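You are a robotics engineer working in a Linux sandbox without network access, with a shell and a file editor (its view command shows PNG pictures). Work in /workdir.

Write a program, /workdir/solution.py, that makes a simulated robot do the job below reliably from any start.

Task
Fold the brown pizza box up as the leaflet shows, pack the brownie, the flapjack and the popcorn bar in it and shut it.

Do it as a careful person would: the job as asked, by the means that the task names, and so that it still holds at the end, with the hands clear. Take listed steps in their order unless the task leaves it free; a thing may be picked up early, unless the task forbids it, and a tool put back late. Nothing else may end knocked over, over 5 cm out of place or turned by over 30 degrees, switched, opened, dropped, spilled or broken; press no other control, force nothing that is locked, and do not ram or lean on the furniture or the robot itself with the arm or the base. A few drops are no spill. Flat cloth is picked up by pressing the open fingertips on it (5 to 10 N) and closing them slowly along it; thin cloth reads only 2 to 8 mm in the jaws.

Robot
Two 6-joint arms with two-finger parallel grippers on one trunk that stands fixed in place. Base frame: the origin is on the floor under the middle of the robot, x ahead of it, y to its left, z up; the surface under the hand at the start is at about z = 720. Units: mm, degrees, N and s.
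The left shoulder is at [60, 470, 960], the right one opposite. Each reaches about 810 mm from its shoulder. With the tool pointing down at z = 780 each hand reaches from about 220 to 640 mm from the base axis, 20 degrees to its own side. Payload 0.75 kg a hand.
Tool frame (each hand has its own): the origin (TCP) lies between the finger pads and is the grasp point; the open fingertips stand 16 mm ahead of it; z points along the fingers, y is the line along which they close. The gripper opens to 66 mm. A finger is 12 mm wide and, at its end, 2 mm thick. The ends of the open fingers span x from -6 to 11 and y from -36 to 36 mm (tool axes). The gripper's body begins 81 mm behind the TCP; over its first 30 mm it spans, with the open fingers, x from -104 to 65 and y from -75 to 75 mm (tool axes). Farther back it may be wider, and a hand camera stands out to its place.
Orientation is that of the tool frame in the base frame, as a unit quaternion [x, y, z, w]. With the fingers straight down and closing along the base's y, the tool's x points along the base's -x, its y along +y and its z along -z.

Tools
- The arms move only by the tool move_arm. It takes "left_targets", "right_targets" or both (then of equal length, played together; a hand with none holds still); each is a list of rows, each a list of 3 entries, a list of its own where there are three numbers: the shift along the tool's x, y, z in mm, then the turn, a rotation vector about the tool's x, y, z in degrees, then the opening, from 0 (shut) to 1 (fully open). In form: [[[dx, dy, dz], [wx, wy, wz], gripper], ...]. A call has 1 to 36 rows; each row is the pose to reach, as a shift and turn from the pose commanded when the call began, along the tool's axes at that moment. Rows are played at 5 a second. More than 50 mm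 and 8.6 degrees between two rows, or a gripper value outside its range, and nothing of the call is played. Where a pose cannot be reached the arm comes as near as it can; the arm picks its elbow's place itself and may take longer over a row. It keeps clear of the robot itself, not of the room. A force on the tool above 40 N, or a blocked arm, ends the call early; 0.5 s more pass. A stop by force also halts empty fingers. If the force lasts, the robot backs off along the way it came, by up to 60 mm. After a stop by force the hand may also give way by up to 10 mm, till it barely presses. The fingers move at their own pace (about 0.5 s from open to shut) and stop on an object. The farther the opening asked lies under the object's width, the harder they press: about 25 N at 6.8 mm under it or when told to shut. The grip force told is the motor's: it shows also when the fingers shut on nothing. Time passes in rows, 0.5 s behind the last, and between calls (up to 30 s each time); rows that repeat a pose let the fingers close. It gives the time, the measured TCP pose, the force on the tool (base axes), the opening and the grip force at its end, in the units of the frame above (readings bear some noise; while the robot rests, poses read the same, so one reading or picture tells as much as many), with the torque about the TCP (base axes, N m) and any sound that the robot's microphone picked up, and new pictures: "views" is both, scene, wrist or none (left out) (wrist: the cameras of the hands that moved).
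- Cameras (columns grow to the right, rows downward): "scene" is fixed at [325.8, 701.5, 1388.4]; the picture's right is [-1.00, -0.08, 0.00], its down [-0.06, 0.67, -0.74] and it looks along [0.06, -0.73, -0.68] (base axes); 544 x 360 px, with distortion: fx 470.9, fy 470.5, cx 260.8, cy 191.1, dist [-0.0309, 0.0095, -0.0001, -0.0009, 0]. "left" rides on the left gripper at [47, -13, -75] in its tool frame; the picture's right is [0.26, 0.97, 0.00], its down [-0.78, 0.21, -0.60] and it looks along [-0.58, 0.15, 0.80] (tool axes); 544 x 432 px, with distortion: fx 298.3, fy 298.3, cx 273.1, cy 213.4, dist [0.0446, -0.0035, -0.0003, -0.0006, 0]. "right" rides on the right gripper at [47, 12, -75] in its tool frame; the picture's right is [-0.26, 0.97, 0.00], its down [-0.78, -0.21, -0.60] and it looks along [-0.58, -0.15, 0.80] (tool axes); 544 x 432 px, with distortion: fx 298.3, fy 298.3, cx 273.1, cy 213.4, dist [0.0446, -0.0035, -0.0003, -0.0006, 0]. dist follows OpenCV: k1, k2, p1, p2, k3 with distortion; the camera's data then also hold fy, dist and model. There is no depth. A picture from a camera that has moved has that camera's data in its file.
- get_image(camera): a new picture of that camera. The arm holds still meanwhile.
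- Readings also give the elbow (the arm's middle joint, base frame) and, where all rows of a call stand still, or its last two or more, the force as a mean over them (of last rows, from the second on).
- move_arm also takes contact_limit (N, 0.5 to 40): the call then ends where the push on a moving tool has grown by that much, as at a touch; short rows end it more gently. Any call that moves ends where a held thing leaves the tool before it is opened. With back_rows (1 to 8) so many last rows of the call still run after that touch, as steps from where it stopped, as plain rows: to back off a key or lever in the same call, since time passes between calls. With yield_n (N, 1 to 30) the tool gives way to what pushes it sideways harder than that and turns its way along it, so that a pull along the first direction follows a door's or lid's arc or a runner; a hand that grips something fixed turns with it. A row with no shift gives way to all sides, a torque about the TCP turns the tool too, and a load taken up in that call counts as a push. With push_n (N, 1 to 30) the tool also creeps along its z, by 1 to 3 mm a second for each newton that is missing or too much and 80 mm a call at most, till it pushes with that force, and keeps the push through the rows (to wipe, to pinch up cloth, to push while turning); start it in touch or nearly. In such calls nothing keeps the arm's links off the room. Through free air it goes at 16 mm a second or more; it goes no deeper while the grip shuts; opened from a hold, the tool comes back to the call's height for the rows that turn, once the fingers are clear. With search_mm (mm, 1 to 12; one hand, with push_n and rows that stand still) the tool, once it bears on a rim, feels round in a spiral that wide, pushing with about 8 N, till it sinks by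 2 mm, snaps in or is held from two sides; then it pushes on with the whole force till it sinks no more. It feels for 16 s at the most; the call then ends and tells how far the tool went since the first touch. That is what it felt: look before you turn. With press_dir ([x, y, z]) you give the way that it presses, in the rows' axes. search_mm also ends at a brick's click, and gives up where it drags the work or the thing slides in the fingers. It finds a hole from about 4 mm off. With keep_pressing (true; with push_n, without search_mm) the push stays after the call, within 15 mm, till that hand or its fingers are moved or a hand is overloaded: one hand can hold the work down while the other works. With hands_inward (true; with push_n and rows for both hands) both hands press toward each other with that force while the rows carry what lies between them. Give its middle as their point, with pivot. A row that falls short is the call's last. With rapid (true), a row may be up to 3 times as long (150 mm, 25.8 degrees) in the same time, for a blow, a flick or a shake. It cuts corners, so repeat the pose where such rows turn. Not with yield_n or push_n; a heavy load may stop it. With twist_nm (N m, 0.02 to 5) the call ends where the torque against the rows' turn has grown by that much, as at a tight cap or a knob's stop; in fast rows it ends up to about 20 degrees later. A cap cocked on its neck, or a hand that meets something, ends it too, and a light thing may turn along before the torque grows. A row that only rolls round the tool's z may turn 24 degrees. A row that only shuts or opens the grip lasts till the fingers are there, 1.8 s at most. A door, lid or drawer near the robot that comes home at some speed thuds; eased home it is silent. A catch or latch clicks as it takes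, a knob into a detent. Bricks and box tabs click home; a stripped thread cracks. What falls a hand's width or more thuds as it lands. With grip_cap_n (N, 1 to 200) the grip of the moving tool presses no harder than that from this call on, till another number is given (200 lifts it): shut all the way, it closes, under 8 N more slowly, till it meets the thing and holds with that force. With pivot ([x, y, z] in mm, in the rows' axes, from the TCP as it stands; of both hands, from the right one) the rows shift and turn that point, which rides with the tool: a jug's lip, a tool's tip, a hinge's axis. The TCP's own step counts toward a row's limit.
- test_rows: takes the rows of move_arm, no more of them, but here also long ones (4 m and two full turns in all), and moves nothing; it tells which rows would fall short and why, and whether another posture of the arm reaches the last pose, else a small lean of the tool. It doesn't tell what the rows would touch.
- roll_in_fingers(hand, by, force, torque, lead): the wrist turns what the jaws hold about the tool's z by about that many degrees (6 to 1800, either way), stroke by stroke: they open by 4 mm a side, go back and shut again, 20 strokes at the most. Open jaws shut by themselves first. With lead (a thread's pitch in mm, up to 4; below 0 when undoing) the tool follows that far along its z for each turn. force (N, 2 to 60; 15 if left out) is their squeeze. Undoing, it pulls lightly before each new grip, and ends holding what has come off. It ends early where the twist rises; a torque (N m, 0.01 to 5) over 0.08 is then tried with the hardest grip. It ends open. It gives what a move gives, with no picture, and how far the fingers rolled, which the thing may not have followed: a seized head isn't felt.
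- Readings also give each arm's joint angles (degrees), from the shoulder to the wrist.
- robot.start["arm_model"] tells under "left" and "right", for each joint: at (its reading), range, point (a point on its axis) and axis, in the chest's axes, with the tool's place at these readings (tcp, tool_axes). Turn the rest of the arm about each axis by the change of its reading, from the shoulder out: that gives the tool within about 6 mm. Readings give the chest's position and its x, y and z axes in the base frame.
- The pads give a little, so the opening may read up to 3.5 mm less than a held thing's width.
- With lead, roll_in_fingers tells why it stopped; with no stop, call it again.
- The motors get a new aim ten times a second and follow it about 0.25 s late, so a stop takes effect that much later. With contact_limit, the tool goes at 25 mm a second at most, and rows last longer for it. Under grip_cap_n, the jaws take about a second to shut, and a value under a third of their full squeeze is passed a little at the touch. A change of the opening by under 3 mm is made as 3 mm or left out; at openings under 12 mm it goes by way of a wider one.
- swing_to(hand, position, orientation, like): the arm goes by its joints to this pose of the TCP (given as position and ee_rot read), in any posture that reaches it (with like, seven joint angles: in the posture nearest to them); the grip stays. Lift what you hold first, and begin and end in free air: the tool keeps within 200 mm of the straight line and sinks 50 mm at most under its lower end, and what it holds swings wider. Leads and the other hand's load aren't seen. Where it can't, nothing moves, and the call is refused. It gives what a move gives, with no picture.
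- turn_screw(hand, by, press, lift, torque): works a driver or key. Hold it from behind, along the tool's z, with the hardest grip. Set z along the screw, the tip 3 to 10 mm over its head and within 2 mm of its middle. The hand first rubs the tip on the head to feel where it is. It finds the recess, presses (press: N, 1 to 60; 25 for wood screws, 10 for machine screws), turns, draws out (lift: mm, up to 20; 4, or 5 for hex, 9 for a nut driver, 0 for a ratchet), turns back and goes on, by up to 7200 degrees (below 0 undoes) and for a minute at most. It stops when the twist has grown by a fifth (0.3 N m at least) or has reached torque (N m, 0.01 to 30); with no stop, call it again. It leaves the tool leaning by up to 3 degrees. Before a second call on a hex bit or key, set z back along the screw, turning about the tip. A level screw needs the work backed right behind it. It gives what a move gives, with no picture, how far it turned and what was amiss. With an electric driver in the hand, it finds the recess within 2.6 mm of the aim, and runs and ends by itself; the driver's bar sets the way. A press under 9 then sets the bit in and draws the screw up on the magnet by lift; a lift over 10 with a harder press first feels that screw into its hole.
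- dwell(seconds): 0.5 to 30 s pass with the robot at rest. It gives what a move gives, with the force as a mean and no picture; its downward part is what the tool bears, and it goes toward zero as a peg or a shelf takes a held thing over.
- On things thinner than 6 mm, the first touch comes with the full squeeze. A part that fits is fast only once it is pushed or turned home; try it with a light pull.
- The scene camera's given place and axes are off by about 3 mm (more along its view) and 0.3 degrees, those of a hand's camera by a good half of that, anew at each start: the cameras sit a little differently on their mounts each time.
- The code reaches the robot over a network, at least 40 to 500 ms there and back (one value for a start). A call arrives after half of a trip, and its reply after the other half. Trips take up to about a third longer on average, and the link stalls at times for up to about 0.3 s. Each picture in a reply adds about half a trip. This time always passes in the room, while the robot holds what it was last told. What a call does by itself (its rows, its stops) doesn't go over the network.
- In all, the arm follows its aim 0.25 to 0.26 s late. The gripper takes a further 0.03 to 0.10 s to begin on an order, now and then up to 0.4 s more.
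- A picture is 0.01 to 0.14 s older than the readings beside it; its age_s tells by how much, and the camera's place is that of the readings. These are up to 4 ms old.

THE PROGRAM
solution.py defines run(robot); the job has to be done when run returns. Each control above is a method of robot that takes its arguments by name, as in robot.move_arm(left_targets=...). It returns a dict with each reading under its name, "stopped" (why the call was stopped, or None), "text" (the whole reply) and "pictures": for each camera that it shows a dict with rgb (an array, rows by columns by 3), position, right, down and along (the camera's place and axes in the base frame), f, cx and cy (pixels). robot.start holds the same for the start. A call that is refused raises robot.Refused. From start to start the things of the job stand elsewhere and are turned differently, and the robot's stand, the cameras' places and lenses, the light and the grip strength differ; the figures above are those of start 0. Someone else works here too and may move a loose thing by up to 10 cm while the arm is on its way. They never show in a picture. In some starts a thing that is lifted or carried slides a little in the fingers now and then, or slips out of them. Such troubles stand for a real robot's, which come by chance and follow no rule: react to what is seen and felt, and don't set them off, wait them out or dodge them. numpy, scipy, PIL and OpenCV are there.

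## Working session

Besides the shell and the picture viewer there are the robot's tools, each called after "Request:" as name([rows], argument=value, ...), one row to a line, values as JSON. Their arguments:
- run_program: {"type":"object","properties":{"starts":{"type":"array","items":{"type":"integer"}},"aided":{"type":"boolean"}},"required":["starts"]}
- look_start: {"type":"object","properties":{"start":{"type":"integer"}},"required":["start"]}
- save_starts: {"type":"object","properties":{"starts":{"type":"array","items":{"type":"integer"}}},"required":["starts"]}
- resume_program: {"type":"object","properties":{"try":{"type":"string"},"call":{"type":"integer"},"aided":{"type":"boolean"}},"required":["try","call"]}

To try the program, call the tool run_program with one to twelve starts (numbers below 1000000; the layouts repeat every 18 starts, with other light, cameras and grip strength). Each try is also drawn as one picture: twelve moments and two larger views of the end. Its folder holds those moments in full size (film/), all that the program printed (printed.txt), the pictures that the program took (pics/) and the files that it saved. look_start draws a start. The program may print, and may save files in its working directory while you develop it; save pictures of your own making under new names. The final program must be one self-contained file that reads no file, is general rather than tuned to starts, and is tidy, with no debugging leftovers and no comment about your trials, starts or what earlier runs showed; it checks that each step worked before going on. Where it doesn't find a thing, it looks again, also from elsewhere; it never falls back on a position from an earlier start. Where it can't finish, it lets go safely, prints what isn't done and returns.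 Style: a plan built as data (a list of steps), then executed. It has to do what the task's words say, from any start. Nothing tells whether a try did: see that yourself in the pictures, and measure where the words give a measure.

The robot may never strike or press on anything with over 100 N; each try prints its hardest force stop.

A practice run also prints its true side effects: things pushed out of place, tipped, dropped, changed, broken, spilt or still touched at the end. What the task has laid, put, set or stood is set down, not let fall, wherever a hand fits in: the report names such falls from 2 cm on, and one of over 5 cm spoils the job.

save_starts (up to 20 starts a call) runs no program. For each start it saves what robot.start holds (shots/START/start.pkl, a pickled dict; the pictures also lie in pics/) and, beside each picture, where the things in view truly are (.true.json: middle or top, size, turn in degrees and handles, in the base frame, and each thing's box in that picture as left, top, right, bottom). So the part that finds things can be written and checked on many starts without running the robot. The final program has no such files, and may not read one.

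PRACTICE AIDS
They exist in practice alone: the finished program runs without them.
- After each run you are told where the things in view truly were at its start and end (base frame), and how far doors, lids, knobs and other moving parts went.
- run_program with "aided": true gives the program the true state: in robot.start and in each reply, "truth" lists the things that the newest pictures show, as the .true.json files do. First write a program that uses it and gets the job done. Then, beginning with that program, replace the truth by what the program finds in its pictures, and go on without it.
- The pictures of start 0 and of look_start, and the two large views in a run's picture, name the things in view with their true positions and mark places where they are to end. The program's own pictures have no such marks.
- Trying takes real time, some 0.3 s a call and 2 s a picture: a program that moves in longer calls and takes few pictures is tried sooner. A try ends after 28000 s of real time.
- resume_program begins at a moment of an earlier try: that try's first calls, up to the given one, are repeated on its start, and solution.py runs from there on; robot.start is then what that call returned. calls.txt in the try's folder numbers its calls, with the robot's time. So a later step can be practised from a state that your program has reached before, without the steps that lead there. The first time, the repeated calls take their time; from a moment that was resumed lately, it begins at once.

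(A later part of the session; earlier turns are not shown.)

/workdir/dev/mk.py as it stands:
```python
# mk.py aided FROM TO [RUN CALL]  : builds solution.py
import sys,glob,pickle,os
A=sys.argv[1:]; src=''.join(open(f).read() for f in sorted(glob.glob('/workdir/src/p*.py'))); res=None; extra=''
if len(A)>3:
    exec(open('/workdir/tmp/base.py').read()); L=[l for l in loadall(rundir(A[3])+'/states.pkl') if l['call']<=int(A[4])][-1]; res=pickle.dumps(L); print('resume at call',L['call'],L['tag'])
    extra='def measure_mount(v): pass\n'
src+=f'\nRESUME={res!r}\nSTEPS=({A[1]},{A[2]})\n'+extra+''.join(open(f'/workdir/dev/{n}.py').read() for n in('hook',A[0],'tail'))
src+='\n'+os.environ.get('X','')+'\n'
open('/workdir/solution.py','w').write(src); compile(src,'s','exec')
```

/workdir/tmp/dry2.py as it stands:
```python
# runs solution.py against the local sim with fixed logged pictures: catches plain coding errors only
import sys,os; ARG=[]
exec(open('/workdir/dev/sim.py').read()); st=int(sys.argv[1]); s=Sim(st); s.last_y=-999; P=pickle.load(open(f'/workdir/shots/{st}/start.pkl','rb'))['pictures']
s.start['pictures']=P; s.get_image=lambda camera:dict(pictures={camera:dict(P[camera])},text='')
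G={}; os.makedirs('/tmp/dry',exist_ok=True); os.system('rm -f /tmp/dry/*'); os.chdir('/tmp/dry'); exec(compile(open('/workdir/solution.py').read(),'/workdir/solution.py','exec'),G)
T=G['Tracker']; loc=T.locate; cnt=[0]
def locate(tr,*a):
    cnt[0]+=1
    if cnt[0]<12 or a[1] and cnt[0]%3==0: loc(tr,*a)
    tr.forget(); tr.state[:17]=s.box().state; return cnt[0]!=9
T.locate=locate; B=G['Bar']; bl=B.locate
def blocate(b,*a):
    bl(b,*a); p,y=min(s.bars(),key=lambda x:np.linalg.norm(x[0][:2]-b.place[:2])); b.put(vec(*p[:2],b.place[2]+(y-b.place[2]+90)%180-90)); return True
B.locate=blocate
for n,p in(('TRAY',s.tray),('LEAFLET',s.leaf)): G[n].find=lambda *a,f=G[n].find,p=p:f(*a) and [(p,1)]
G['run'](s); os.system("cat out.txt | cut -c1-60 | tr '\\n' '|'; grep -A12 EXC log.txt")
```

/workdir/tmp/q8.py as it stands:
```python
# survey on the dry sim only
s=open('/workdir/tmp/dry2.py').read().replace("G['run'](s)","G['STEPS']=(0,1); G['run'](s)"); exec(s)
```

```bash
cd /workdir && rm -rf tmp/src036 && cp -r src tmp/src036 && X="LIMIT=85*60" python3 dev/mk.py aided 0 15 && export OMP_NUM_THREADS=1 && (timeout 200 python3 tmp/q8.py 8 2>&1 | tail -5 | cut -c1-300 & python3 tmp/lk2.py 8 '(1,)' 2; wait)
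```

```text
1: |Lock [90. 90. 90.] peak[ 91.  93. 109.] click1 []
LOST@1/0.1|LOST@2/0.1|LOST@3/0.1|LOST@4/0.1|LOST@5/0.1|LOST@6/0.1|STEP 0 t41|LOST@7/3|LOST@8/36|LOST@9/125|21 Drag [ 322. -127.  154.] |21 Swivel [ 322. -127.  154.] |LOST@10/3|35 Swivel [ 311. -117.  167.] |49 Crease FS=17|61 Side FS=91|END t188 cpu40|
```

```bash
cd /workdir && cat tmp/q8.py | cut -c1-260; diff <(cat tmp/src035/p[345]*.py) <(cat src/p[345]*.py) | grep -c .
```

```text
# survey on the dry sim only
s=open('/workdir/tmp/dry2.py').read().replace("G['run'](s)","G['STEPS']=(0,1); G['run'](s)"); exec(s)
35
```

```bash
cd /workdir && cat tmp/dry2.py | cut -c1-300; cp solution.py /tmp/sol036.py; cp runs/035_start78/solution.py solution.py; OMP_NUM_THREADS=1 timeout 200 python3 tmp/q8.py 8 2>&1 | tail -1 | cut -c1-300; cp /tmp/sol036.py solution.py
```

```text
# runs solution.py against the local sim with fixed logged pictures: catches plain coding errors only
import sys,os; ARG=[]
exec(open('/workdir/dev/sim.py').read()); st=int(sys.argv[1]); s=Sim(st); s.last_y=-999; P=pickle.load(open(f'/workdir/shots/{st}/start.pkl','rb'))['pictures']
s.start['pictures']=P; s.get_image=lambda camera:dict(pictures={camera:dict(P[camera])},text='')
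G={}; os.makedirs('/tmp/dry',exist_ok=True); os.system('rm -f /tmp/dry/*'); os.chdir('/tmp/dry'); exec(compile(open('/workdir/solution.py').read(),'/workdir/solution.py','exec'),G)
T=G['Tracker']; loc=T.locate; cnt=[0]
def locate(tr,*a):
    cnt[0]+=1
    if cnt[0]<12 or a[1] and cnt[0]%3==0: loc(tr,*a)
    tr.forget(); tr.state[:17]=s.box().state; return cnt[0]!=9
T.locate=locate; B=G['Bar']; bl=B.locate
def blocate(b,*a):
    bl(b,*a); p,y=min(s.bars(),key=lambda x:np.linalg.norm(x[0][:2]-b.place[:2])); b.put(vec(*p[:2],b.place[2]+(y-b.place[2]+90)%180-90)); return True
B.locate=blocate
for n,p in(('TRAY',s.tray),('LEAFLET',s.leaf)): G[n].find=lambda *a,f=G[n].find,p=p:f(*a) and [(p,1)]
G['run'](s); os.system("cat out.txt | cut -c1-60 | tr '\\n' '|'; grep -A12 EXC log.txt")
LOST@1/0.1|LOST@2/0.1|LOST@3/0.1|LOST@4/0.1|LOST@5/0.1|LOST@6/0.1|STEP 0 t41|LOST@7/3|LOST@8/36|LOST@9/125|21 Drag [ 322. -127.  154.] |21 Swivel [ 322. -127.  154.] |LOST@10/3|35 Swivel [ 311. -117.  167.] |49 Crease FS=17|61 Side FS=91|END t188 cpu34|
```

Request:
run_program(starts=[90,91,93,95,97,99,100,102,103,104,106,107], aided=false)

```text
start 90: the program ran to its end; ended at 2256 s after 877 calls; force stops 0; side effects: none; picture: runs/036_start90/film.png
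truly, at the start (base frame, mm): brown pizza box middle [369.0, -119.0, 721.0], turned -165.0 degrees; brownie middle [451.0, 268.0, 736.0], turned -119.0 degrees; brown pizza box inside top [370.0, -121.0, 723.0], turned -165.0 degrees; flapjack middle [511.0, 232.0, 736.0], turned -123.0 degrees; popcorn bar middle [571.0, 196.0, 736.0], turned -120.0 degrees; brown pizza box left side middle [477.0, -90.0, 721.0], turned to 0.0 degrees (shut 90.0, open 0.0); brown pizza box back wall middle [400.0, -231.0, 721.0], turned to -0.0 degrees (shut 90.0, open 0.0); brown pizza box left back ear middle [507.0, -202.0, 721.0], turned to 0.0 degrees (shut 90.0, open 0.0); brown pizza box right side middle [262.0, -149.0, 721.0], turned to 0.0 degrees (shut 90.0, open 0.0); brown pizza box front wall middle [339.0, -7.0, 721.0], turned to -0.0 degrees (shut 90.0, open 0.0); brown pizza box left front ear middle [445.0, 23.0, 721.0], turned to -0.0 degrees (shut 90.0, open 0.0); brown pizza box wall top middle [331.0, 20.0, 721.0], turned to -0.0 degrees (shut 90.0, open 0.0); brown pizza box right back ear middle [293.0, -260.0, 721.0], turned to 0.0 degrees (shut 90.0, open 0.0); brown pizza box right front ear middle [231.0, -35.0, 721.0], turned to -0.0 degrees (shut 90.0, open 0.0); brown pizza box inner wall middle [324.0, 46.0, 721.0], turned to 0.0 degrees (shut 90.0, open 0.0); brown pizza box lid middle [429.0, -338.0, 721.0], turned to 0.0 degrees (shut 90.0, open 0.0)
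truly, at the end (base frame, mm): brown pizza box inside top [416.0, -18.0, 723.0], turned -178.0 degrees; brown pizza box wall top middle [413.0, 73.0, 771.0], turned to 87.2 degrees (shut 90.0, open 0.0); brown pizza box lid flap middle [413.0, 64.0, 751.0], turned to 87.4 degrees (shut 90.0, open 0.0); brown pizza box front wall middle [413.0, 76.0, 746.0], turned to 89.4 degrees (shut 90.0, open 0.0); brown pizza box inner wall middle [413.0, 69.0, 747.0], turned to 92.0 degrees (shut 90.0, open 0.0); brown pizza box lid middle [416.0, -23.0, 771.0], turned to 92.2 degrees (shut 90.0, open 0.0); brown pizza box left lid wing middle [496.0, -17.0, 752.0], turned to 96.3 degrees (shut 90.0, open 0.0); brown pizza box right lid wing middle [335.0, -22.0, 752.0], turned to 92.3 degrees (shut 90.0, open 0.0); brown pizza box left side middle [502.0, -13.0, 746.0], turned to 91.3 degrees (shut 90.0, open 0.0); brown pizza box right side middle [330.0, -19.0, 746.0], turned to 91.4 degrees (shut 90.0, open 0.0); brown pizza box back wall middle [419.0, -109.0, 746.0], turned to 87.4 degrees (shut 90.0, open 0.0); small baking tray middle [511.0, 232.0, 723.0], turned -121.0 degrees; leaflet middle [692.0, -143.0, 853.0], turned -100.0 degrees
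truly, parts that move: brown pizza box left side turns from 90 (shut) to 0 (open) degrees: 0 at the start, 0 to 159.1 on the way, 91.3 at the end; brown pizza box back wall turns from 90 (shut) to 0 (open) degrees: -0 at the start, -0.3 to 90.5 on the way, 87.4 at the end; brown pizza box left back ear turns from 90 (shut) to 0 (open) degrees: 0 at the start, -72.6 to 172 on the way, 90.1 at the end; brown pizza box right side turns from 90 (shut) to 0 (open) degrees: 0 at the start, 0 to 157.9 on the way, 91.4 at the end; brown pizza box front wall turns from 90 (shut) to 0 (open) degrees: -0 at the start, -1.1 to 90.5 on the way, 89.4 at the end; brown pizza box left front ear turns from 90 (shut) to 0 (open) degrees: -0 at the start, -72.7 to 164.1 on the way, 89.6 at the end; brown pizza box wall top turns from 90 (shut) to 0 (open) degrees: -0 at the start, -0.1 to 98.7 on the way, 87.2 at the end; brown pizza box right back ear turns from 90 (shut) to 0 (open) degrees: 0 at the start, -69 to 172 on the way, 90.6 at the end

start 91: the program ran to its end; ended at 1459 s after 601 calls; force stops 0; side effects: none; picture: runs/036_start91/film.png
truly, at the start (base frame, mm): brown pizza box middle [275.0, -86.0, 721.0], turned -162.0 degrees; brownie middle [420.0, 151.0, 736.0], turned -5.0 degrees; brown pizza box inside top [275.0, -88.0, 723.0], turned -162.0 degrees; flapjack middle [429.0, 220.0, 736.0], turned -9.0 degrees; popcorn bar middle [438.0, 290.0, 736.0], turned -6.0 degrees; brown pizza box left back ear middle [416.0, -162.0, 721.0], turned to 0.0 degrees (shut 90.0, open 0.0); brown pizza box left side middle [380.0, -52.0, 721.0], turned to 0.0 degrees (shut 90.0, open 0.0); brown pizza box back wall middle [311.0, -197.0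, 721.0], turned to -0.0 degrees (shut 90.0, open 0.0); brown pizza box left lid wing middle [442.0, -274.0, 721.0], turned to 0.0 degrees (shut 90.0, open 0.0); leaflet middle [653.0, -162.0, 853.0], turned -78.0 degrees; brown pizza box lid middle [345.0, -302.0, 721.0], turned to 0.0 degrees (shut 90.0, open 0.0); brown pizza box left front ear middle [344.0, 60.0, 721.0], turned to -0.0 degrees (shut 90.0, open 0.0); brown pizza box front wall middle [238.0, 24.0, 721.0], turned to -0.0 degrees (shut 90.0, open 0.0); brown pizza box right back ear middle [205.0, -231.0, 721.0], turned to 0.0 degrees (shut 90.0, open 0.0); brown pizza box right side middle [169.0, -121.0, 721.0], turned to 0.0 degrees (shut 90.0, open 0.0); brown pizza box wall top middle [230.0, 51.0, 721.0], turned to -0.0 degrees (shut 90.0, open 0.0)
truly, at the end (base frame, mm): brown pizza box inside top [398.0, -37.0, 723.0], turned -175.0 degrees; brown pizza box wall top middle [390.0, 53.0, 771.0], turned to 83.7 degrees (shut 90.0, open 0.0); brown pizza box lid flap middle [391.0, 45.0, 752.0], turned to 87.5 degrees (shut 90.0, open 0.0); brown pizza box front wall middle [390.0, 57.0, 746.0], turned to 89.5 degrees (shut 90.0, open 0.0); brown pizza box inner wall middle [390.0, 50.0, 747.0], turned to 95.4 degrees (shut 90.0, open 0.0); brown pizza box lid middle [399.0, -42.0, 771.0], turned to 92.0 degrees (shut 90.0, open 0.0); brown pizza box left lid wing middle [479.0, -31.0, 752.0], turned to 92.7 degrees (shut 90.0, open 0.0); brown pizza box right lid wing middle [317.0, -46.0, 752.0], turned to 91.0 degrees (shut 90.0, open 0.0); brown pizza box left side middle [483.0, -27.0, 746.0], turned to 91.5 degrees (shut 90.0, open 0.0); brown pizza box right side middle [312.0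, -43.0, 746.0], turned to 91.3 degrees (shut 90.0, open 0.0); small baking tray middle [429.0, 220.0, 723.0], turned -7.0 degrees; brown pizza box back wall middle [406.0, -127.0, 746.0], turned to 87.4 degrees (shut 90.0, open 0.0); leaflet middle [653.0, -162.0, 853.0], turned -78.0 degrees
truly, parts that move: brown pizza box left back ear turns from 90 (shut) to 0 (open) degrees: 0 at the start, -76.2 to 172 on the way, 91.9 at the end; brown pizza box left side turns from 90 (shut) to 0 (open) degrees: 0 at the start, 0 to 160.1 on the way, 91.5 at the end; brown pizza box back wall turns from 90 (shut) to 0 (open) degrees: -0 at the start, -0.3 to 90.6 on the way, 87.4 at the end; brown pizza box left lid wing turns from 90 (shut) to 0 (open) degrees: 0 at the start, 0 to 172 on the way, 92.7 at the end; brown pizza box lid turns from 90 (shut) to 0 (open) degrees: 0 at the start, -1.5 to 92.4 on the way, 92 at the end; brown pizza box left front ear turns from 90 (shut) to 0 (open) degrees: -0 at the start, -76.2 to 165.8 on the way, 89.6 at the end; brown pizza box front wall turns from 90 (shut) to 0 (open) degrees: -0 at the start, -1 to 90.6 on the way, 89.5 at the end; brown pizza box right back ear turns from 90 (shut) to 0 (open) degrees: 0 at the start, -59.2 to 172 on the way, 90.2 at the end

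start 93: the program ran to its end; ended at 1268 s after 543 calls; force stops 0; side effects: none; picture: runs/036_start93/film.png
truly, at the start (base frame, mm): brown pizza box middle [330.0, -104.0, 721.0], turned 158.0 degrees; brownie middle [428.0, 330.0, 736.0], turned -155.0 degrees; brown pizza box inside top [330.0, -106.0, 723.0], turned 158.0 degrees; flapjack middle [456.0, 265.0, 736.0], turned -159.0 degrees; popcorn bar middle [484.0, 201.0, 736.0], turned -156.0 degrees; small baking tray middle [456.0, 265.0, 723.0], turned -157.0 degrees; brown pizza box right side middle [227.0, -63.0, 721.0], turned to -0.0 degrees (shut 90.0, open 0.0); brown pizza box right front ear middle [271.0, 46.0, 721.0], turned to -0.0 degrees (shut 90.0, open 0.0); brown pizza box front wall middle [374.0, 4.0, 721.0], turned to -0.0 degrees (shut 90.0, open 0.0); brown pizza box wall top middle [384.0, 29.0, 721.0], turned to -0.0 degrees (shut 90.0, open 0.0); brown pizza box back wall middle [287.0, -212.0, 721.0], turned to -0.0 degrees (shut 90.0, open 0.0); brown pizza box inner wall middle [395.0, 55.0, 721.0], turned to -0.0 degrees (shut 90.0, open 0.0); brown pizza box left side middle [433.0, -146.0, 721.0], turned to -0.0 degrees (shut 90.0, open 0.0); brown pizza box left front ear middle [477.0, -37.0, 721.0], turned to -0.0 degrees (shut 90.0, open 0.0); brown pizza box left back ear middle [390.0, -253.0, 721.0], turned to 0.0 degrees (shut 90.0, open 0.0); brown pizza box lid middle [245.0, -315.0, 721.0], turned to -0.0 degrees (shut 90.0, open 0.0)
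truly, at the end (base frame, mm): brown pizza box inside top [395.0, -33.0, 723.0], turned -176.0 degrees; brown pizza box wall top middle [389.0, 57.0, 771.0], turned to 88.1 degrees (shut 90.0, open 0.0); brown pizza box front wall middle [389.0, 60.0, 746.0], turned to 89.4 degrees (shut 90.0, open 0.0); brown pizza box inner wall middle [389.0, 53.0, 747.0], turned to 91.0 degrees (shut 90.0, open 0.0); brown pizza box lid flap middle [389.0, 49.0, 748.0], turned to 86.6 degrees (shut 90.0, open 0.0); brown pizza box lid middle [395.0, -38.0, 769.0], turned to 93.2 degrees (shut 90.0, open 0.0); brown pizza box left lid wing middle [474.0, -30.0, 750.0], turned to 96.2 degrees (shut 90.0, open 0.0); brown pizza box right lid wing middle [313.0, -40.0, 750.0], turned to 91.6 degrees (shut 90.0, open 0.0); brown pizza box left side middle [481.0, -26.0, 746.0], turned to 89.6 degrees (shut 90.0, open 0.0); brown pizza box right side middle [308.0, -37.0, 746.0], turned to 89.6 degrees (shut 90.0, open 0.0); brown pizza box back wall middle [400.0, -124.0, 746.0], turned to 87.7 degrees (shut 90.0, open 0.0); small baking tray middle [456.0, 265.0, 723.0], turned -157.0 degrees; leaflet middle [697.0, -142.0, 853.0], turned -91.0 degrees
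truly, parts that move: brown pizza box right side turns from 90 (shut) to 0 (open) degrees: -0 at the start, -0 to 146.9 on the way, 89.6 at the end; brown pizza box right front ear turns from 90 (shut) to 0 (open) degrees: -0 at the start, -28.5 to 171.6 on the way, 89.6 at the end; brown pizza box front wall turns from 90 (shut) to 0 (open) degrees: -0 at the start, -0.1 to 90.5 on the way, 89.4 at the end; brown pizza box wall top turns from 90 (shut) to 0 (open) degrees: -0 at the start, -0 to 97.7 on the way, 88.1 at the end; brown pizza box back wall turns from 90 (shut) to 0 (open) degrees: -0 at the start, -0.4 to 90.6 on the way, 87.7 at the end; brown pizza box inner wall turns from 90 (shut) to 0 (open) degrees: -0 at the start, -0 to 107.5 on the way, 91 at the end; brown pizza box left side turns from 90 (shut) to 0 (open) degrees: -0 at the start, -0 to 146.7 on the way, 89.6 at the end; brown pizza box left front ear turns from 90 (shut) to 0 (open) degrees: -0 at the start, -27.9 to 155.3 on the way, 89.6 at the end

start 95: the program ran to its end; ended at 1419 s after 572 calls; force stops 1, the hardest at 40 N; side effects: none; picture: runs/036_start95/film.png
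truly, at the start (base frame, mm): brown pizza box middle [291.0, -183.0, 721.0], turned -160.0 degrees; brownie middle [431.0, 243.0, 736.0], turned 135.0 degrees; brown pizza box inside top [292.0, -184.0, 723.0], turned -160.0 degrees; flapjack middle [380.0, 195.0, 736.0], turned 131.0 degrees; popcorn bar middle [329.0, 147.0, 736.0], turned 134.0 degrees; small baking tray middle [380.0, 195.0, 723.0], turned 133.0 degrees; brown pizza box left side middle [395.0, -145.0, 721.0], turned to 0.0 degrees (shut 90.0, open 0.0); brown pizza box left front ear middle [355.0, -34.0, 721.0], turned to -0.0 degrees (shut 90.0, open 0.0); brown pizza box front wall middle [251.0, -74.0, 721.0], turned to -0.0 degrees (shut 90.0, open 0.0); brown pizza box wall top middle [241.0, -48.0, 721.0], turned to -0.0 degrees (shut 90.0, open 0.0); brown pizza box inner wall middle [232.0, -22.0, 721.0], turned to 0.0 degrees (shut 90.0, open 0.0); brown pizza box left back ear middle [435.0, -253.0, 721.0], turned to 0.0 degrees (shut 90.0, open 0.0); brown pizza box back wall middle [331.0, -292.0, 721.0], turned to -0.0 degrees (shut 90.0, open 0.0); leaflet middle [620.0, -258.0, 853.0], turned -96.0 degrees; brown pizza box right back ear middle [227.0, -330.0, 721.0], turned to 0.0 degrees (shut 90.0, open 0.0); brown pizza box lid middle [369.0, -396.0, 721.0], turned to 0.0 degrees (shut 90.0, open 0.0)
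truly, at the end (base frame, mm): brown pizza box inside top [414.0, -40.0, 723.0], turned 179.0 degrees; brown pizza box wall top middle [416.0, 50.0, 771.0], turned to 89.2 degrees (shut 90.0, open 0.0); brown pizza box lid flap middle [416.0, 42.0, 751.0], turned to 87.3 degrees (shut 90.0, open 0.0); brown pizza box front wall middle [416.0, 54.0, 746.0], turned to 89.4 degrees (shut 90.0, open 0.0); brown pizza box inner wall middle [416.0, 47.0, 746.0], turned to 89.9 degrees (shut 90.0, open 0.0); brown pizza box lid middle [414.0, -45.0, 771.0], turned to 92.4 degrees (shut 90.0, open 0.0); small baking tray middle [380.0, 195.0, 723.0], turned 133.0 degrees; brown pizza box left lid wing middle [495.0, -43.0, 752.0], turned to 92.6 degrees (shut 90.0, open 0.0); brown pizza box right lid wing middle [333.0, -41.0, 752.0], turned to 91.8 degrees (shut 90.0, open 0.0); brown pizza box left side middle [500.0, -40.0, 746.0], turned to 91.4 degrees (shut 90.0, open 0.0); brown pizza box right side middle [328.0, -37.0, 746.0], turned to 89.7 degrees (shut 90.0, open 0.0); brown pizza box back wall middle [413.0, -131.0, 746.0], turned to 87.5 degrees (shut 90.0, open 0.0); leaflet middle [620.0, -258.0, 853.0], turned -96.0 degrees
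truly, parts that move: brown pizza box left side turns from 90 (shut) to 0 (open) degrees: 0 at the start, 0 to 153.1 on the way, 91.4 at the end; brown pizza box left front ear turns from 90 (shut) to 0 (open) degrees: -0 at the start, -52.3 to 165.5 on the way, 89.6 at the end; brown pizza box front wall turns from 90 (shut) to 0 (open) degrees: -0 at the start, -0.2 to 90.5 on the way, 89.4 at the end; brown pizza box wall top turns from 90 (shut) to 0 (open) degrees: -0 at the start, -0 to 98.2 on the way, 89.2 at the end; brown pizza box inner wall turns from 90 (shut) to 0 (open) degrees: 0 at the start, -1.4 to 106.6 on the way, 89.9 at the end; brown pizza box left back ear turns from 90 (shut) to 0 (open) degrees: 0 at the start, -52.3 to 172 on the way, 93 at the end; brown pizza box back wall turns from 90 (shut) to 0 (open) degrees: -0 at the start, -0.3 to 90.6 on the way, 87.5 at the end; brown pizza box right back ear turns from 90 (shut) to 0 (open) degrees: 0 at the start, -39.1 to 172 on the way, 90.1 at the end

start 97: the program ran to its end; ended at 1353 s after 565 calls; force stops 0; side effects: none; picture: runs/036_start97/film.png
truly, at the start (base frame, mm): brown pizza box middle [298.0, 31.0, 721.0], turned 148.0 degrees; brownie middle [232.0, 301.0, 736.0], turned -74.0 degrees; brown pizza box inside top [297.0, 30.0, 723.0], turned 148.0 degrees; flapjack middle [300.0, 318.0, 736.0], turned -78.0 degrees; popcorn bar middle [368.0, 335.0, 736.0], turned -75.0 degrees; brown pizza box right side middle [204.0, 90.0, 721.0], turned to 0.0 degrees (shut 90.0, open 0.0); brown pizza box front wall middle [360.0, 130.0, 721.0], turned to -0.0 degrees (shut 90.0, open 0.0); brown pizza box back wall middle [236.0, -67.0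, 721.0], turned to -0.0 degrees (shut 90.0, open 0.0); brown pizza box right front ear middle [267.0, 190.0, 721.0], turned to -0.0 degrees (shut 90.0, open 0.0); brown pizza box left side middle [392.0, -28.0, 721.0], turned to -0.0 degrees (shut 90.0, open 0.0); brown pizza box wall top middle [375.0, 153.0, 721.0], turned to -0.0 degrees (shut 90.0, open 0.0); brown pizza box inner wall middle [389.0, 177.0, 721.0], turned to -0.0 degrees (shut 90.0, open 0.0); brown pizza box left front ear middle [455.0, 72.0, 721.0], turned to -0.0 degrees (shut 90.0, open 0.0); brown pizza box left back ear middle [331.0, -126.0, 721.0], turned to 0.0 degrees (shut 90.0, open 0.0); brown pizza box lid middle [177.0, -161.0, 721.0], turned to -0.0 degrees (shut 90.0, open 0.0); small baking tray middle [300.0, 318.0, 723.0], turned -76.0 degrees
truly, at the end (base frame, mm): brown pizza box inside top [373.0, 21.0, 723.0], turned 164.0 degrees; brown pizza box wall top middle [398.0, 107.0, 771.0], turned to 89.1 degrees (shut 90.0, open 0.0); brown pizza box front wall middle [399.0, 111.0, 746.0], turned to 89.4 degrees (shut 90.0, open 0.0); brown pizza box inner wall middle [397.0, 104.0, 746.0], turned to 90.1 degrees (shut 90.0, open 0.0); brown pizza box lid flap middle [395.0, 99.0, 747.0], turned to 86.1 degrees (shut 90.0, open 0.0); brown pizza box lid middle [372.0, 15.0, 769.0], turned to 93.7 degrees (shut 90.0, open 0.0); brown pizza box left lid wing middle [451.0, -4.0, 750.0], turned to 92.3 degrees (shut 90.0, open 0.0); brown pizza box right lid wing middle [295.0, 40.0, 749.0], turned to 93.0 degrees (shut 90.0, open 0.0); brown pizza box left side middle [457.0, -1.0, 746.0], turned to 91.5 degrees (shut 90.0, open 0.0); brown pizza box right side middle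 [291.0, 45.0, 746.0], turned to 90.6 degrees (shut 90.0, open 0.0); brown pizza box back wall middle [349.0, -67.0, 746.0], turned to 87.5 degrees (shut 90.0, open 0.0); small baking tray middle [300.0, 318.0, 723.0], turned -76.0 degrees; leaflet middle [597.0, -35.0, 853.0], turned -93.0 degrees
truly, parts that move: brown pizza box right side turns from 90 (shut) to 0 (open) degrees: 0 at the start, 0 to 157.2 on the way, 90.6 at the end; brown pizza box front wall turns from 90 (shut) to 0 (open) degrees: -0 at the start, -0.1 to 90.5 on the way, 89.4 at the end; brown pizza box back wall turns from 90 (shut) to 0 (open) degrees: -0 at the start, -0.5 to 90.5 on the way, 87.5 at the end; brown pizza box right front ear turns from 90 (shut) to 0 (open) degrees: -0 at the start, -66.8 to 161.6 on the way, 89.6 at the end; brown pizza box left side turns from 90 (shut) to 0 (open) degrees: -0 at the start, -0 to 158.1 on the way, 91.5 at the end; brown pizza box wall top turns from 90 (shut) to 0 (open) degrees: -0 at the start, -0 to 98.6 on the way, 89.1 at the end; brown pizza box inner wall turns from 90 (shut) to 0 (open) degrees: -0 at the start, -0 to 108.3 on the way, 90.1 at the end; brown pizza box left front ear turns from 90 (shut) to 0 (open) degrees: -0 at the start, -69.4 to 164.9 on the way, 89.6 at the end

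start 99: the program ran to its end; ended at 1548 s after 556 calls; force stops 0; side effects: none; picture: runs/036_start99/film.png
truly, at the start (base frame, mm): brown pizza box middle [382.0, -154.0, 721.0], turned 170.0 degrees; brownie middle [358.0, 233.0, 736.0], turned -87.0 degrees; brown pizza box inside top [382.0, -156.0, 723.0], turned 170.0 degrees; flapjack middle [428.0, 234.0, 736.0], turned -91.0 degrees; popcorn bar middle [498.0, 235.0, 736.0], turned -88.0 degrees; small baking tray middle [428.0, 234.0, 723.0], turned -89.0 degrees; brown pizza box right side middle [272.0, -134.0, 721.0], turned to 0.0 degrees (shut 90.0, open 0.0); brown pizza box right front ear middle [294.0, -19.0, 721.0], turned to -0.0 degrees (shut 90.0, open 0.0); brown pizza box inner wall middle [413.0, 15.0, 721.0], turned to 0.0 degrees (shut 90.0, open 0.0); brown pizza box front wall middle [403.0, -40.0, 721.0], turned to -0.0 degrees (shut 90.0, open 0.0); brown pizza box wall top middle [408.0, -12.0, 721.0], turned to -0.0 degrees (shut 90.0, open 0.0); brown pizza box right back ear middle [252.0, -248.0, 721.0], turned to 0.0 degrees (shut 90.0, open 0.0); brown pizza box back wall middle [361.0, -269.0, 721.0], turned to -0.0 degrees (shut 90.0, open 0.0); brown pizza box left side middle [491.0, -174.0, 721.0], turned to 0.0 degrees (shut 90.0, open 0.0); brown pizza box left front ear middle [512.0, -59.0, 721.0], turned to -0.0 degrees (shut 90.0, open 0.0); brown pizza box left back ear middle [470.0, -288.0, 721.0], turned to 0.0 degrees (shut 90.0, open 0.0)
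truly, at the end (base frame, mm): brown pizza box inside top [398.0, -37.0, 723.0], turned -176.0 degrees; brown pizza box wall top middle [392.0, 53.0, 771.0], turned to 87.8 degrees (shut 90.0, open 0.0); brown pizza box front wall middle [392.0, 56.0, 746.0], turned to 89.4 degrees (shut 90.0, open 0.0); brown pizza box lid flap middle [392.0, 45.0, 750.0], turned to 87.0 degrees (shut 90.0, open 0.0); brown pizza box inner wall middle [392.0, 49.0, 747.0], turned to 91.3 degrees (shut 90.0, open 0.0); brown pizza box lid middle [399.0, -43.0, 770.0], turned to 92.7 degrees (shut 90.0, open 0.0); brown pizza box right lid wing middle [318.0, -45.0, 751.0], turned to 92.8 degrees (shut 90.0, open 0.0); brown pizza box left lid wing middle [479.0, -34.0, 751.0], turned to 94.1 degrees (shut 90.0, open 0.0); brown pizza box left side middle [484.0, -29.0, 746.0], turned to 91.4 degrees (shut 90.0, open 0.0); brown pizza box right side middle [312.0, -42.0, 746.0], turned to 89.6 degrees (shut 90.0, open 0.0); small baking tray middle [428.0, 234.0, 723.0], turned -89.0 degrees; brown pizza box back wall middle [405.0, -128.0, 746.0], turned to 87.5 degrees (shut 90.0, open 0.0); leaflet middle [701.0, -19.0, 853.0], turned -101.0 degrees
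truly, parts that move: brown pizza box right side turns from 90 (shut) to 0 (open) degrees: 0 at the start, 0 to 146.9 on the way, 89.6 at the end; brown pizza box right front ear turns from 90 (shut) to 0 (open) degrees: -0 at the start, -28.7 to 165.4 on the way, 89.6 at the end; brown pizza box inner wall turns from 90 (shut) to 0 (open) degrees: 0 at the start, -1.3 to 109.5 on the way, 91.3 at the end; brown pizza box front wall turns from 90 (shut) to 0 (open) degrees: -0 at the start, -0.2 to 90.5 on the way, 89.4 at the end; brown pizza box wall top turns from 90 (shut) to 0 (open) degrees: -0 at the start, -0 to 98.6 on the way, 87.8 at the end; brown pizza box right back ear turns from 90 (shut) to 0 (open) degrees: 0 at the start, -28.6 to 172 on the way, 90.5 at the end; brown pizza box back wall turns from 90 (shut) to 0 (open) degrees: -0 at the start, -0.3 to 90.6 on the way, 87.5 at the end; brown pizza box left side turns from 90 (shut) to 0 (open) degrees: 0 at the start, 0 to 155.3 on the way, 91.4 at the end

start 100: the program ran to its end; ended at 1217 s after 498 calls; force stops 0; side effects: none; picture: runs/036_start100/film.png
truly, at the start (base frame, mm): brown pizza box middle [418.0, -117.0, 721.0], turned 167.0 degrees; brownie middle [455.0, 348.0, 736.0], turned -121.0 degrees; brown pizza box inside top [418.0, -118.0, 723.0], turned 167.0 degrees; flapjack middle [514.0, 310.0, 736.0], turned -125.0 degrees; popcorn bar middle [573.0, 272.0, 736.0], turned -122.0 degrees; brown pizza box front wall middle [445.0, -3.0, 721.0], turned to -0.0 degrees (shut 90.0, open 0.0); brown pizza box right side middle [310.0, -92.0, 721.0], turned to 0.0 degrees (shut 90.0, open 0.0); brown pizza box wall top middle [451.0,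 24.0, 721.0], turned to -0.0 degrees (shut 90.0, open 0.0); brown pizza box right front ear middle [337.0, 23.0, 721.0], turned to -0.0 degrees (shut 90.0, open 0.0); brown pizza box left side middle [527.0, -142.0, 721.0], turned to 0.0 degrees (shut 90.0, open 0.0); brown pizza box back wall middle [392.0, -230.0, 721.0], turned to -0.0 degrees (shut 90.0, open 0.0); brown pizza box inner wall middle [457.0, 51.0, 721.0], turned to 0.0 degrees (shut 90.0, open 0.0); brown pizza box left front ear middle [553.0, -27.0, 721.0], turned to -0.0 degrees (shut 90.0, open 0.0); brown pizza box right back ear middle [284.0, -204.0, 721.0], turned to 0.0 degrees (shut 90.0, open 0.0); brown pizza box left back ear middle [501.0, -254.0, 721.0], turned to 0.0 degrees (shut 90.0, open 0.0); small baking tray middle [514.0, 310.0, 723.0], turned -123.0 degrees
truly, at the end (base frame, mm): brown pizza box inside top [401.0, -46.0, 723.0], turned -180.0 degrees; brown pizza box wall top middle [401.0, 44.0, 771.0], turned to 86.7 degrees (shut 90.0, open 0.0); brown pizza box lid flap middle [401.0, 36.0, 751.0], turned to 87.4 degrees (shut 90.0, open 0.0); brown pizza box front wall middle [401.0, 48.0, 746.0], turned to 89.4 degrees (shut 90.0, open 0.0); brown pizza box inner wall middle [401.0, 40.0, 747.0], turned to 92.4 degrees (shut 90.0, open 0.0); brown pizza box lid middle [401.0, -51.0, 771.0], turned to 92.2 degrees (shut 90.0, open 0.0); brown pizza box left lid wing middle [482.0, -48.0, 752.0], turned to 93.8 degrees (shut 90.0, open 0.0); brown pizza box right lid wing middle [320.0, -48.0, 752.0], turned to 92.1 degrees (shut 90.0, open 0.0); brown pizza box left side middle [488.0, -44.0, 746.0], turned to 89.6 degrees (shut 90.0, open 0.0); brown pizza box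 right side middle [315.0, -44.0, 746.0], turned to 89.6 degrees (shut 90.0, open 0.0); brown pizza box back wall middle [402.0, -137.0, 746.0], turned to 87.5 degrees (shut 90.0, open 0.0); small baking tray middle [514.0, 310.0, 723.0], turned -123.0 degrees; leaflet middle [750.0, -72.0, 853.0], turned -98.0 degrees
truly, parts that move: brown pizza box front wall turns from 90 (shut) to 0 (open) degrees: -0 at the start, -2.6 to 90.6 on the way, 89.4 at the end; brown pizza box right side turns from 90 (shut) to 0 (open) degrees: 0 at the start, 0 to 145.5 on the way, 89.6 at the end; brown pizza box wall top turns from 90 (shut) to 0 (open) degrees: -0 at the start, -0 to 97.8 on the way, 86.7 at the end; brown pizza box right front ear turns from 90 (shut) to 0 (open) degrees: -0 at the start, -26 to 165.6 on the way, 89.6 at the end; brown pizza box left side turns from 90 (shut) to 0 (open) degrees: 0 at the start, 0 to 149.1 on the way, 89.6 at the end; brown pizza box back wall turns from 90 (shut) to 0 (open) degrees: -0 at the start, -0.3 to 90.5 on the way, 87.5 at the end; brown pizza box inner wall turns from 90 (shut) to 0 (open) degrees: 0 at the start, -3.4 to 105.7 on the way, 92.4 at the end; brown pizza box left front ear turns from 90 (shut) to 0 (open) degrees: -0 at the start, -37.5 to 162.1 on the way, 89.6 at the end

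start 102: the program ran to its end; ended at 1889 s after 645 calls; force stops 0; side effects: none; picture: runs/036_start102/film.png
truly, at the start (base frame, mm): brown pizza box middle [366.0, -72.0, 721.0], turned -162.0 degrees; brownie middle [421.0, 251.0, 736.0], turned 42.0 degrees; brown pizza box inside top [366.0, -74.0, 723.0], turned -162.0 degrees; flapjack middle [376.0, 305.0, 736.0], turned 38.0 degrees; popcorn bar middle [332.0, 358.0, 736.0], turned 41.0 degrees; small baking tray middle [376.0, 305.0, 723.0], turned 40.0 degrees; brown pizza box right side middle [260.0, -106.0, 721.0], turned to 0.0 degrees (shut 90.0, open 0.0); brown pizza box front wall middle [330.0, 39.0, 721.0], turned to -0.0 degrees (shut 90.0, open 0.0); brown pizza box back wall middle [402.0, -183.0, 721.0], turned to -0.0 degrees (shut 90.0, open 0.0); brown pizza box left side middle [472.0, -38.0, 721.0], turned to 0.0 degrees (shut 90.0, open 0.0); brown pizza box wall top middle [322.0, 65.0, 721.0], turned to -0.0 degrees (shut 90.0, open 0.0); brown pizza box right front ear middle [224.0, 6.0, 721.0], turned to -0.0 degrees (shut 90.0, open 0.0); brown pizza box right back ear middle [296.0, -216.0, 721.0], turned to 0.0 degrees (shut 90.0, open 0.0); brown pizza box inner wall middle [313.0, 91.0, 721.0], turned to 0.0 degrees (shut 90.0, open 0.0); brown pizza box left front ear middle [435.0, 74.0, 721.0], turned to -0.0 degrees (shut 90.0, open 0.0); brown pizza box left back ear middle [507.0, -148.0, 721.0], turned to 0.0 degrees (shut 90.0, open 0.0)
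truly, at the end (base frame, mm): brown pizza box inside top [392.0, -35.0, 723.0], turned -178.0 degrees; brown pizza box wall top middle [389.0, 55.0, 771.0], turned to 87.6 degrees (shut 90.0, open 0.0); brown pizza box lid flap middle [389.0, 46.0, 754.0], turned to 88.1 degrees (shut 90.0, open 0.0); brown pizza box front wall middle [389.0, 58.0, 746.0], turned to 89.4 degrees (shut 90.0, open 0.0); brown pizza box inner wall middle [389.0, 51.0, 747.0], turned to 91.5 degrees (shut 90.0, open 0.0); brown pizza box lid middle [392.0, -41.0, 772.0], turned to 91.4 degrees (shut 90.0, open 0.0); brown pizza box right lid wing middle [312.0, -40.0, 753.0], turned to 94.7 degrees (shut 90.0, open 0.0); brown pizza box left lid wing middle [473.0, -35.0, 753.0], turned to 93.7 degrees (shut 90.0, open 0.0); brown pizza box right side middle [305.0, -37.0, 746.0], turned to 89.7 degrees (shut 90.0, open 0.0); brown pizza box left side middle [478.0, -31.0, 746.0], turned to 91.4 degrees (shut 90.0, open 0.0); brown pizza box back wall middle [395.0, -126.0, 746.0], turned to 87.5 degrees (shut 90.0, open 0.0); small baking tray middle [377.0, 304.0, 723.0], turned 40.0 degrees; leaflet middle [693.0, -146.0, 853.0], turned -80.0 degrees
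truly, parts that move: brown pizza box right side turns from 90 (shut) to 0 (open) degrees: 0 at the start, 0 to 148.6 on the way, 89.7 at the end; brown pizza box front wall turns from 90 (shut) to 0 (open) degrees: -0 at the start, -1 to 90.5 on the way, 89.4 at the end; brown pizza box back wall turns from 90 (shut) to 0 (open) degrees: -0 at the start, -0.5 to 90.7 on the way, 87.5 at the end; brown pizza box left side turns from 90 (shut) to 0 (open) degrees: 0 at the start, 0 to 158.7 on the way, 91.4 at the end; brown pizza box wall top turns from 90 (shut) to 0 (open) degrees: -0 at the start, -0 to 98.5 on the way, 87.6 at the end; brown pizza box right front ear turns from 90 (shut) to 0 (open) degrees: -0 at the start, -36 to 166.7 on the way, 89.6 at the end; brown pizza box right back ear turns from 90 (shut) to 0 (open) degrees: 0 at the start, -36 to 172 on the way, 91.5 at the end; brown pizza box inner wall turns from 90 (shut) to 0 (open) degrees: 0 at the start, -1.2 to 109.5 on the way, 91.5 at the end

start 103: the program ran to its end; ended at 1519 s after 626 calls; force stops 1, the hardest at 43 N; side effects: none; picture: runs/036_start103/film.png
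truly, at the start (base frame, mm): brown pizza box middle [370.0, -101.0, 721.0], turned -179.0 degrees; brownie middle [454.0, 145.0, 736.0], turned 4.0 degrees; brown pizza box inside top [370.0, -103.0, 723.0], turned -179.0 degrees; flapjack middle [452.0, 215.0, 736.0], turned 0.0 degrees; popcorn bar middle [450.0, 285.0, 736.0], turned 3.0 degrees; brown pizza box right side middle [259.0, -103.0, 721.0], turned to 0.0 degrees (shut 90.0, open 0.0); brown pizza box front wall middle [368.0, 15.0, 721.0], turned to -0.0 degrees (shut 90.0, open 0.0); brown pizza box wall top middle [368.0, 43.0, 721.0], turned to -0.0 degrees (shut 90.0, open 0.0); brown pizza box right front ear middle [257.0, 15.0, 721.0], turned to -0.0 degrees (shut 90.0, open 0.0); brown pizza box back wall middle [371.0, -217.0, 721.0], turned to -0.0 degrees (shut 90.0, open 0.0); brown pizza box left side middle [481.0, -100.0, 721.0], turned to 0.0 degrees (shut 90.0, open 0.0); brown pizza box right back ear middle [261.0, -219.0, 721.0], turned to 0.0 degrees (shut 90.0, open 0.0); brown pizza box inner wall middle [367.0, 70.0, 721.0], turned to 0.0 degrees (shut 90.0, open 0.0); brown pizza box left front ear middle [479.0, 18.0, 721.0], turned to -0.0 degrees (shut 90.0, open 0.0); brown pizza box left back ear middle [482.0, -215.0, 721.0], turned to 0.0 degrees (shut 90.0, open 0.0); leaflet middle [610.0, -197.0, 853.0], turned -95.0 degrees
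truly, at the end (base frame, mm): brown pizza box inside top [399.0, -51.0, 723.0], turned 179.0 degrees; brown pizza box wall top middle [400.0, 39.0, 771.0], turned to 88.6 degrees (shut 90.0, open 0.0); brown pizza box lid flap middle [400.0, 31.0, 750.0], turned to 87.0 degrees (shut 90.0, open 0.0); brown pizza box front wall middle [400.0, 42.0, 746.0], turned to 89.4 degrees (shut 90.0, open 0.0); brown pizza box inner wall middle [400.0, 35.0, 747.0], turned to 90.5 degrees (shut 90.0, open 0.0); brown pizza box lid middle [399.0, -57.0, 770.0], turned to 92.6 degrees (shut 90.0, open 0.0); brown pizza box left lid wing middle [480.0, -54.0, 751.0], turned to 92.7 degrees (shut 90.0, open 0.0); brown pizza box right lid wing middle [319.0, -53.0, 751.0], turned to 93.8 degrees (shut 90.0, open 0.0); brown pizza box left side middle [485.0, -51.0, 746.0], turned to 91.2 degrees (shut 90.0, open 0.0); brown pizza box right side middle [313.0, -49.0, 746.0], turned to 89.6 degrees (shut 90.0, open 0.0); small baking tray middle [452.0, 215.0, 723.0], turned 2.0 degrees; brown pizza box back wall middle [398.0, -142.0, 746.0], turned to 87.5 degrees (shut 90.0, open 0.0); leaflet middle [610.0, -197.0, 853.0], turned -95.0 degrees
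truly, parts that move: brown pizza box right side turns from 90 (shut) to 0 (open) degrees: 0 at the start, 0 to 151.1 on the way, 89.6 at the end; brown pizza box front wall turns from 90 (shut) to 0 (open) degrees: -0 at the start, -0.2 to 90.5 on the way, 89.4 at the end; brown pizza box wall top turns from 90 (shut) to 0 (open) degrees: -0 at the start, -0 to 98.4 on the way, 88.6 at the end; brown pizza box right front ear turns from 90 (shut) to 0 (open) degrees: -0 at the start, -45.7 to 156.3 on the way, 89.6 at the end; brown pizza box back wall turns from 90 (shut) to 0 (open) degrees: -0 at the start, -0.5 to 90.6 on the way, 87.5 at the end; brown pizza box left side turns from 90 (shut) to 0 (open) degrees: 0 at the start, 0 to 144.7 on the way, 91.2 at the end; brown pizza box right back ear turns from 90 (shut) to 0 (open) degrees: 0 at the start, -45.7 to 171.5 on the way, 90 at the end; brown pizza box inner wall turns from 90 (shut) to 0 (open) degrees: 0 at the start, -1.2 to 108.4 on the way, 90.5 at the end

start 104: the program ran to its end; ended at 1285 s after 539 calls; force stops 3, the hardest at 41 N; side effects: none; picture: runs/036_start104/film.png
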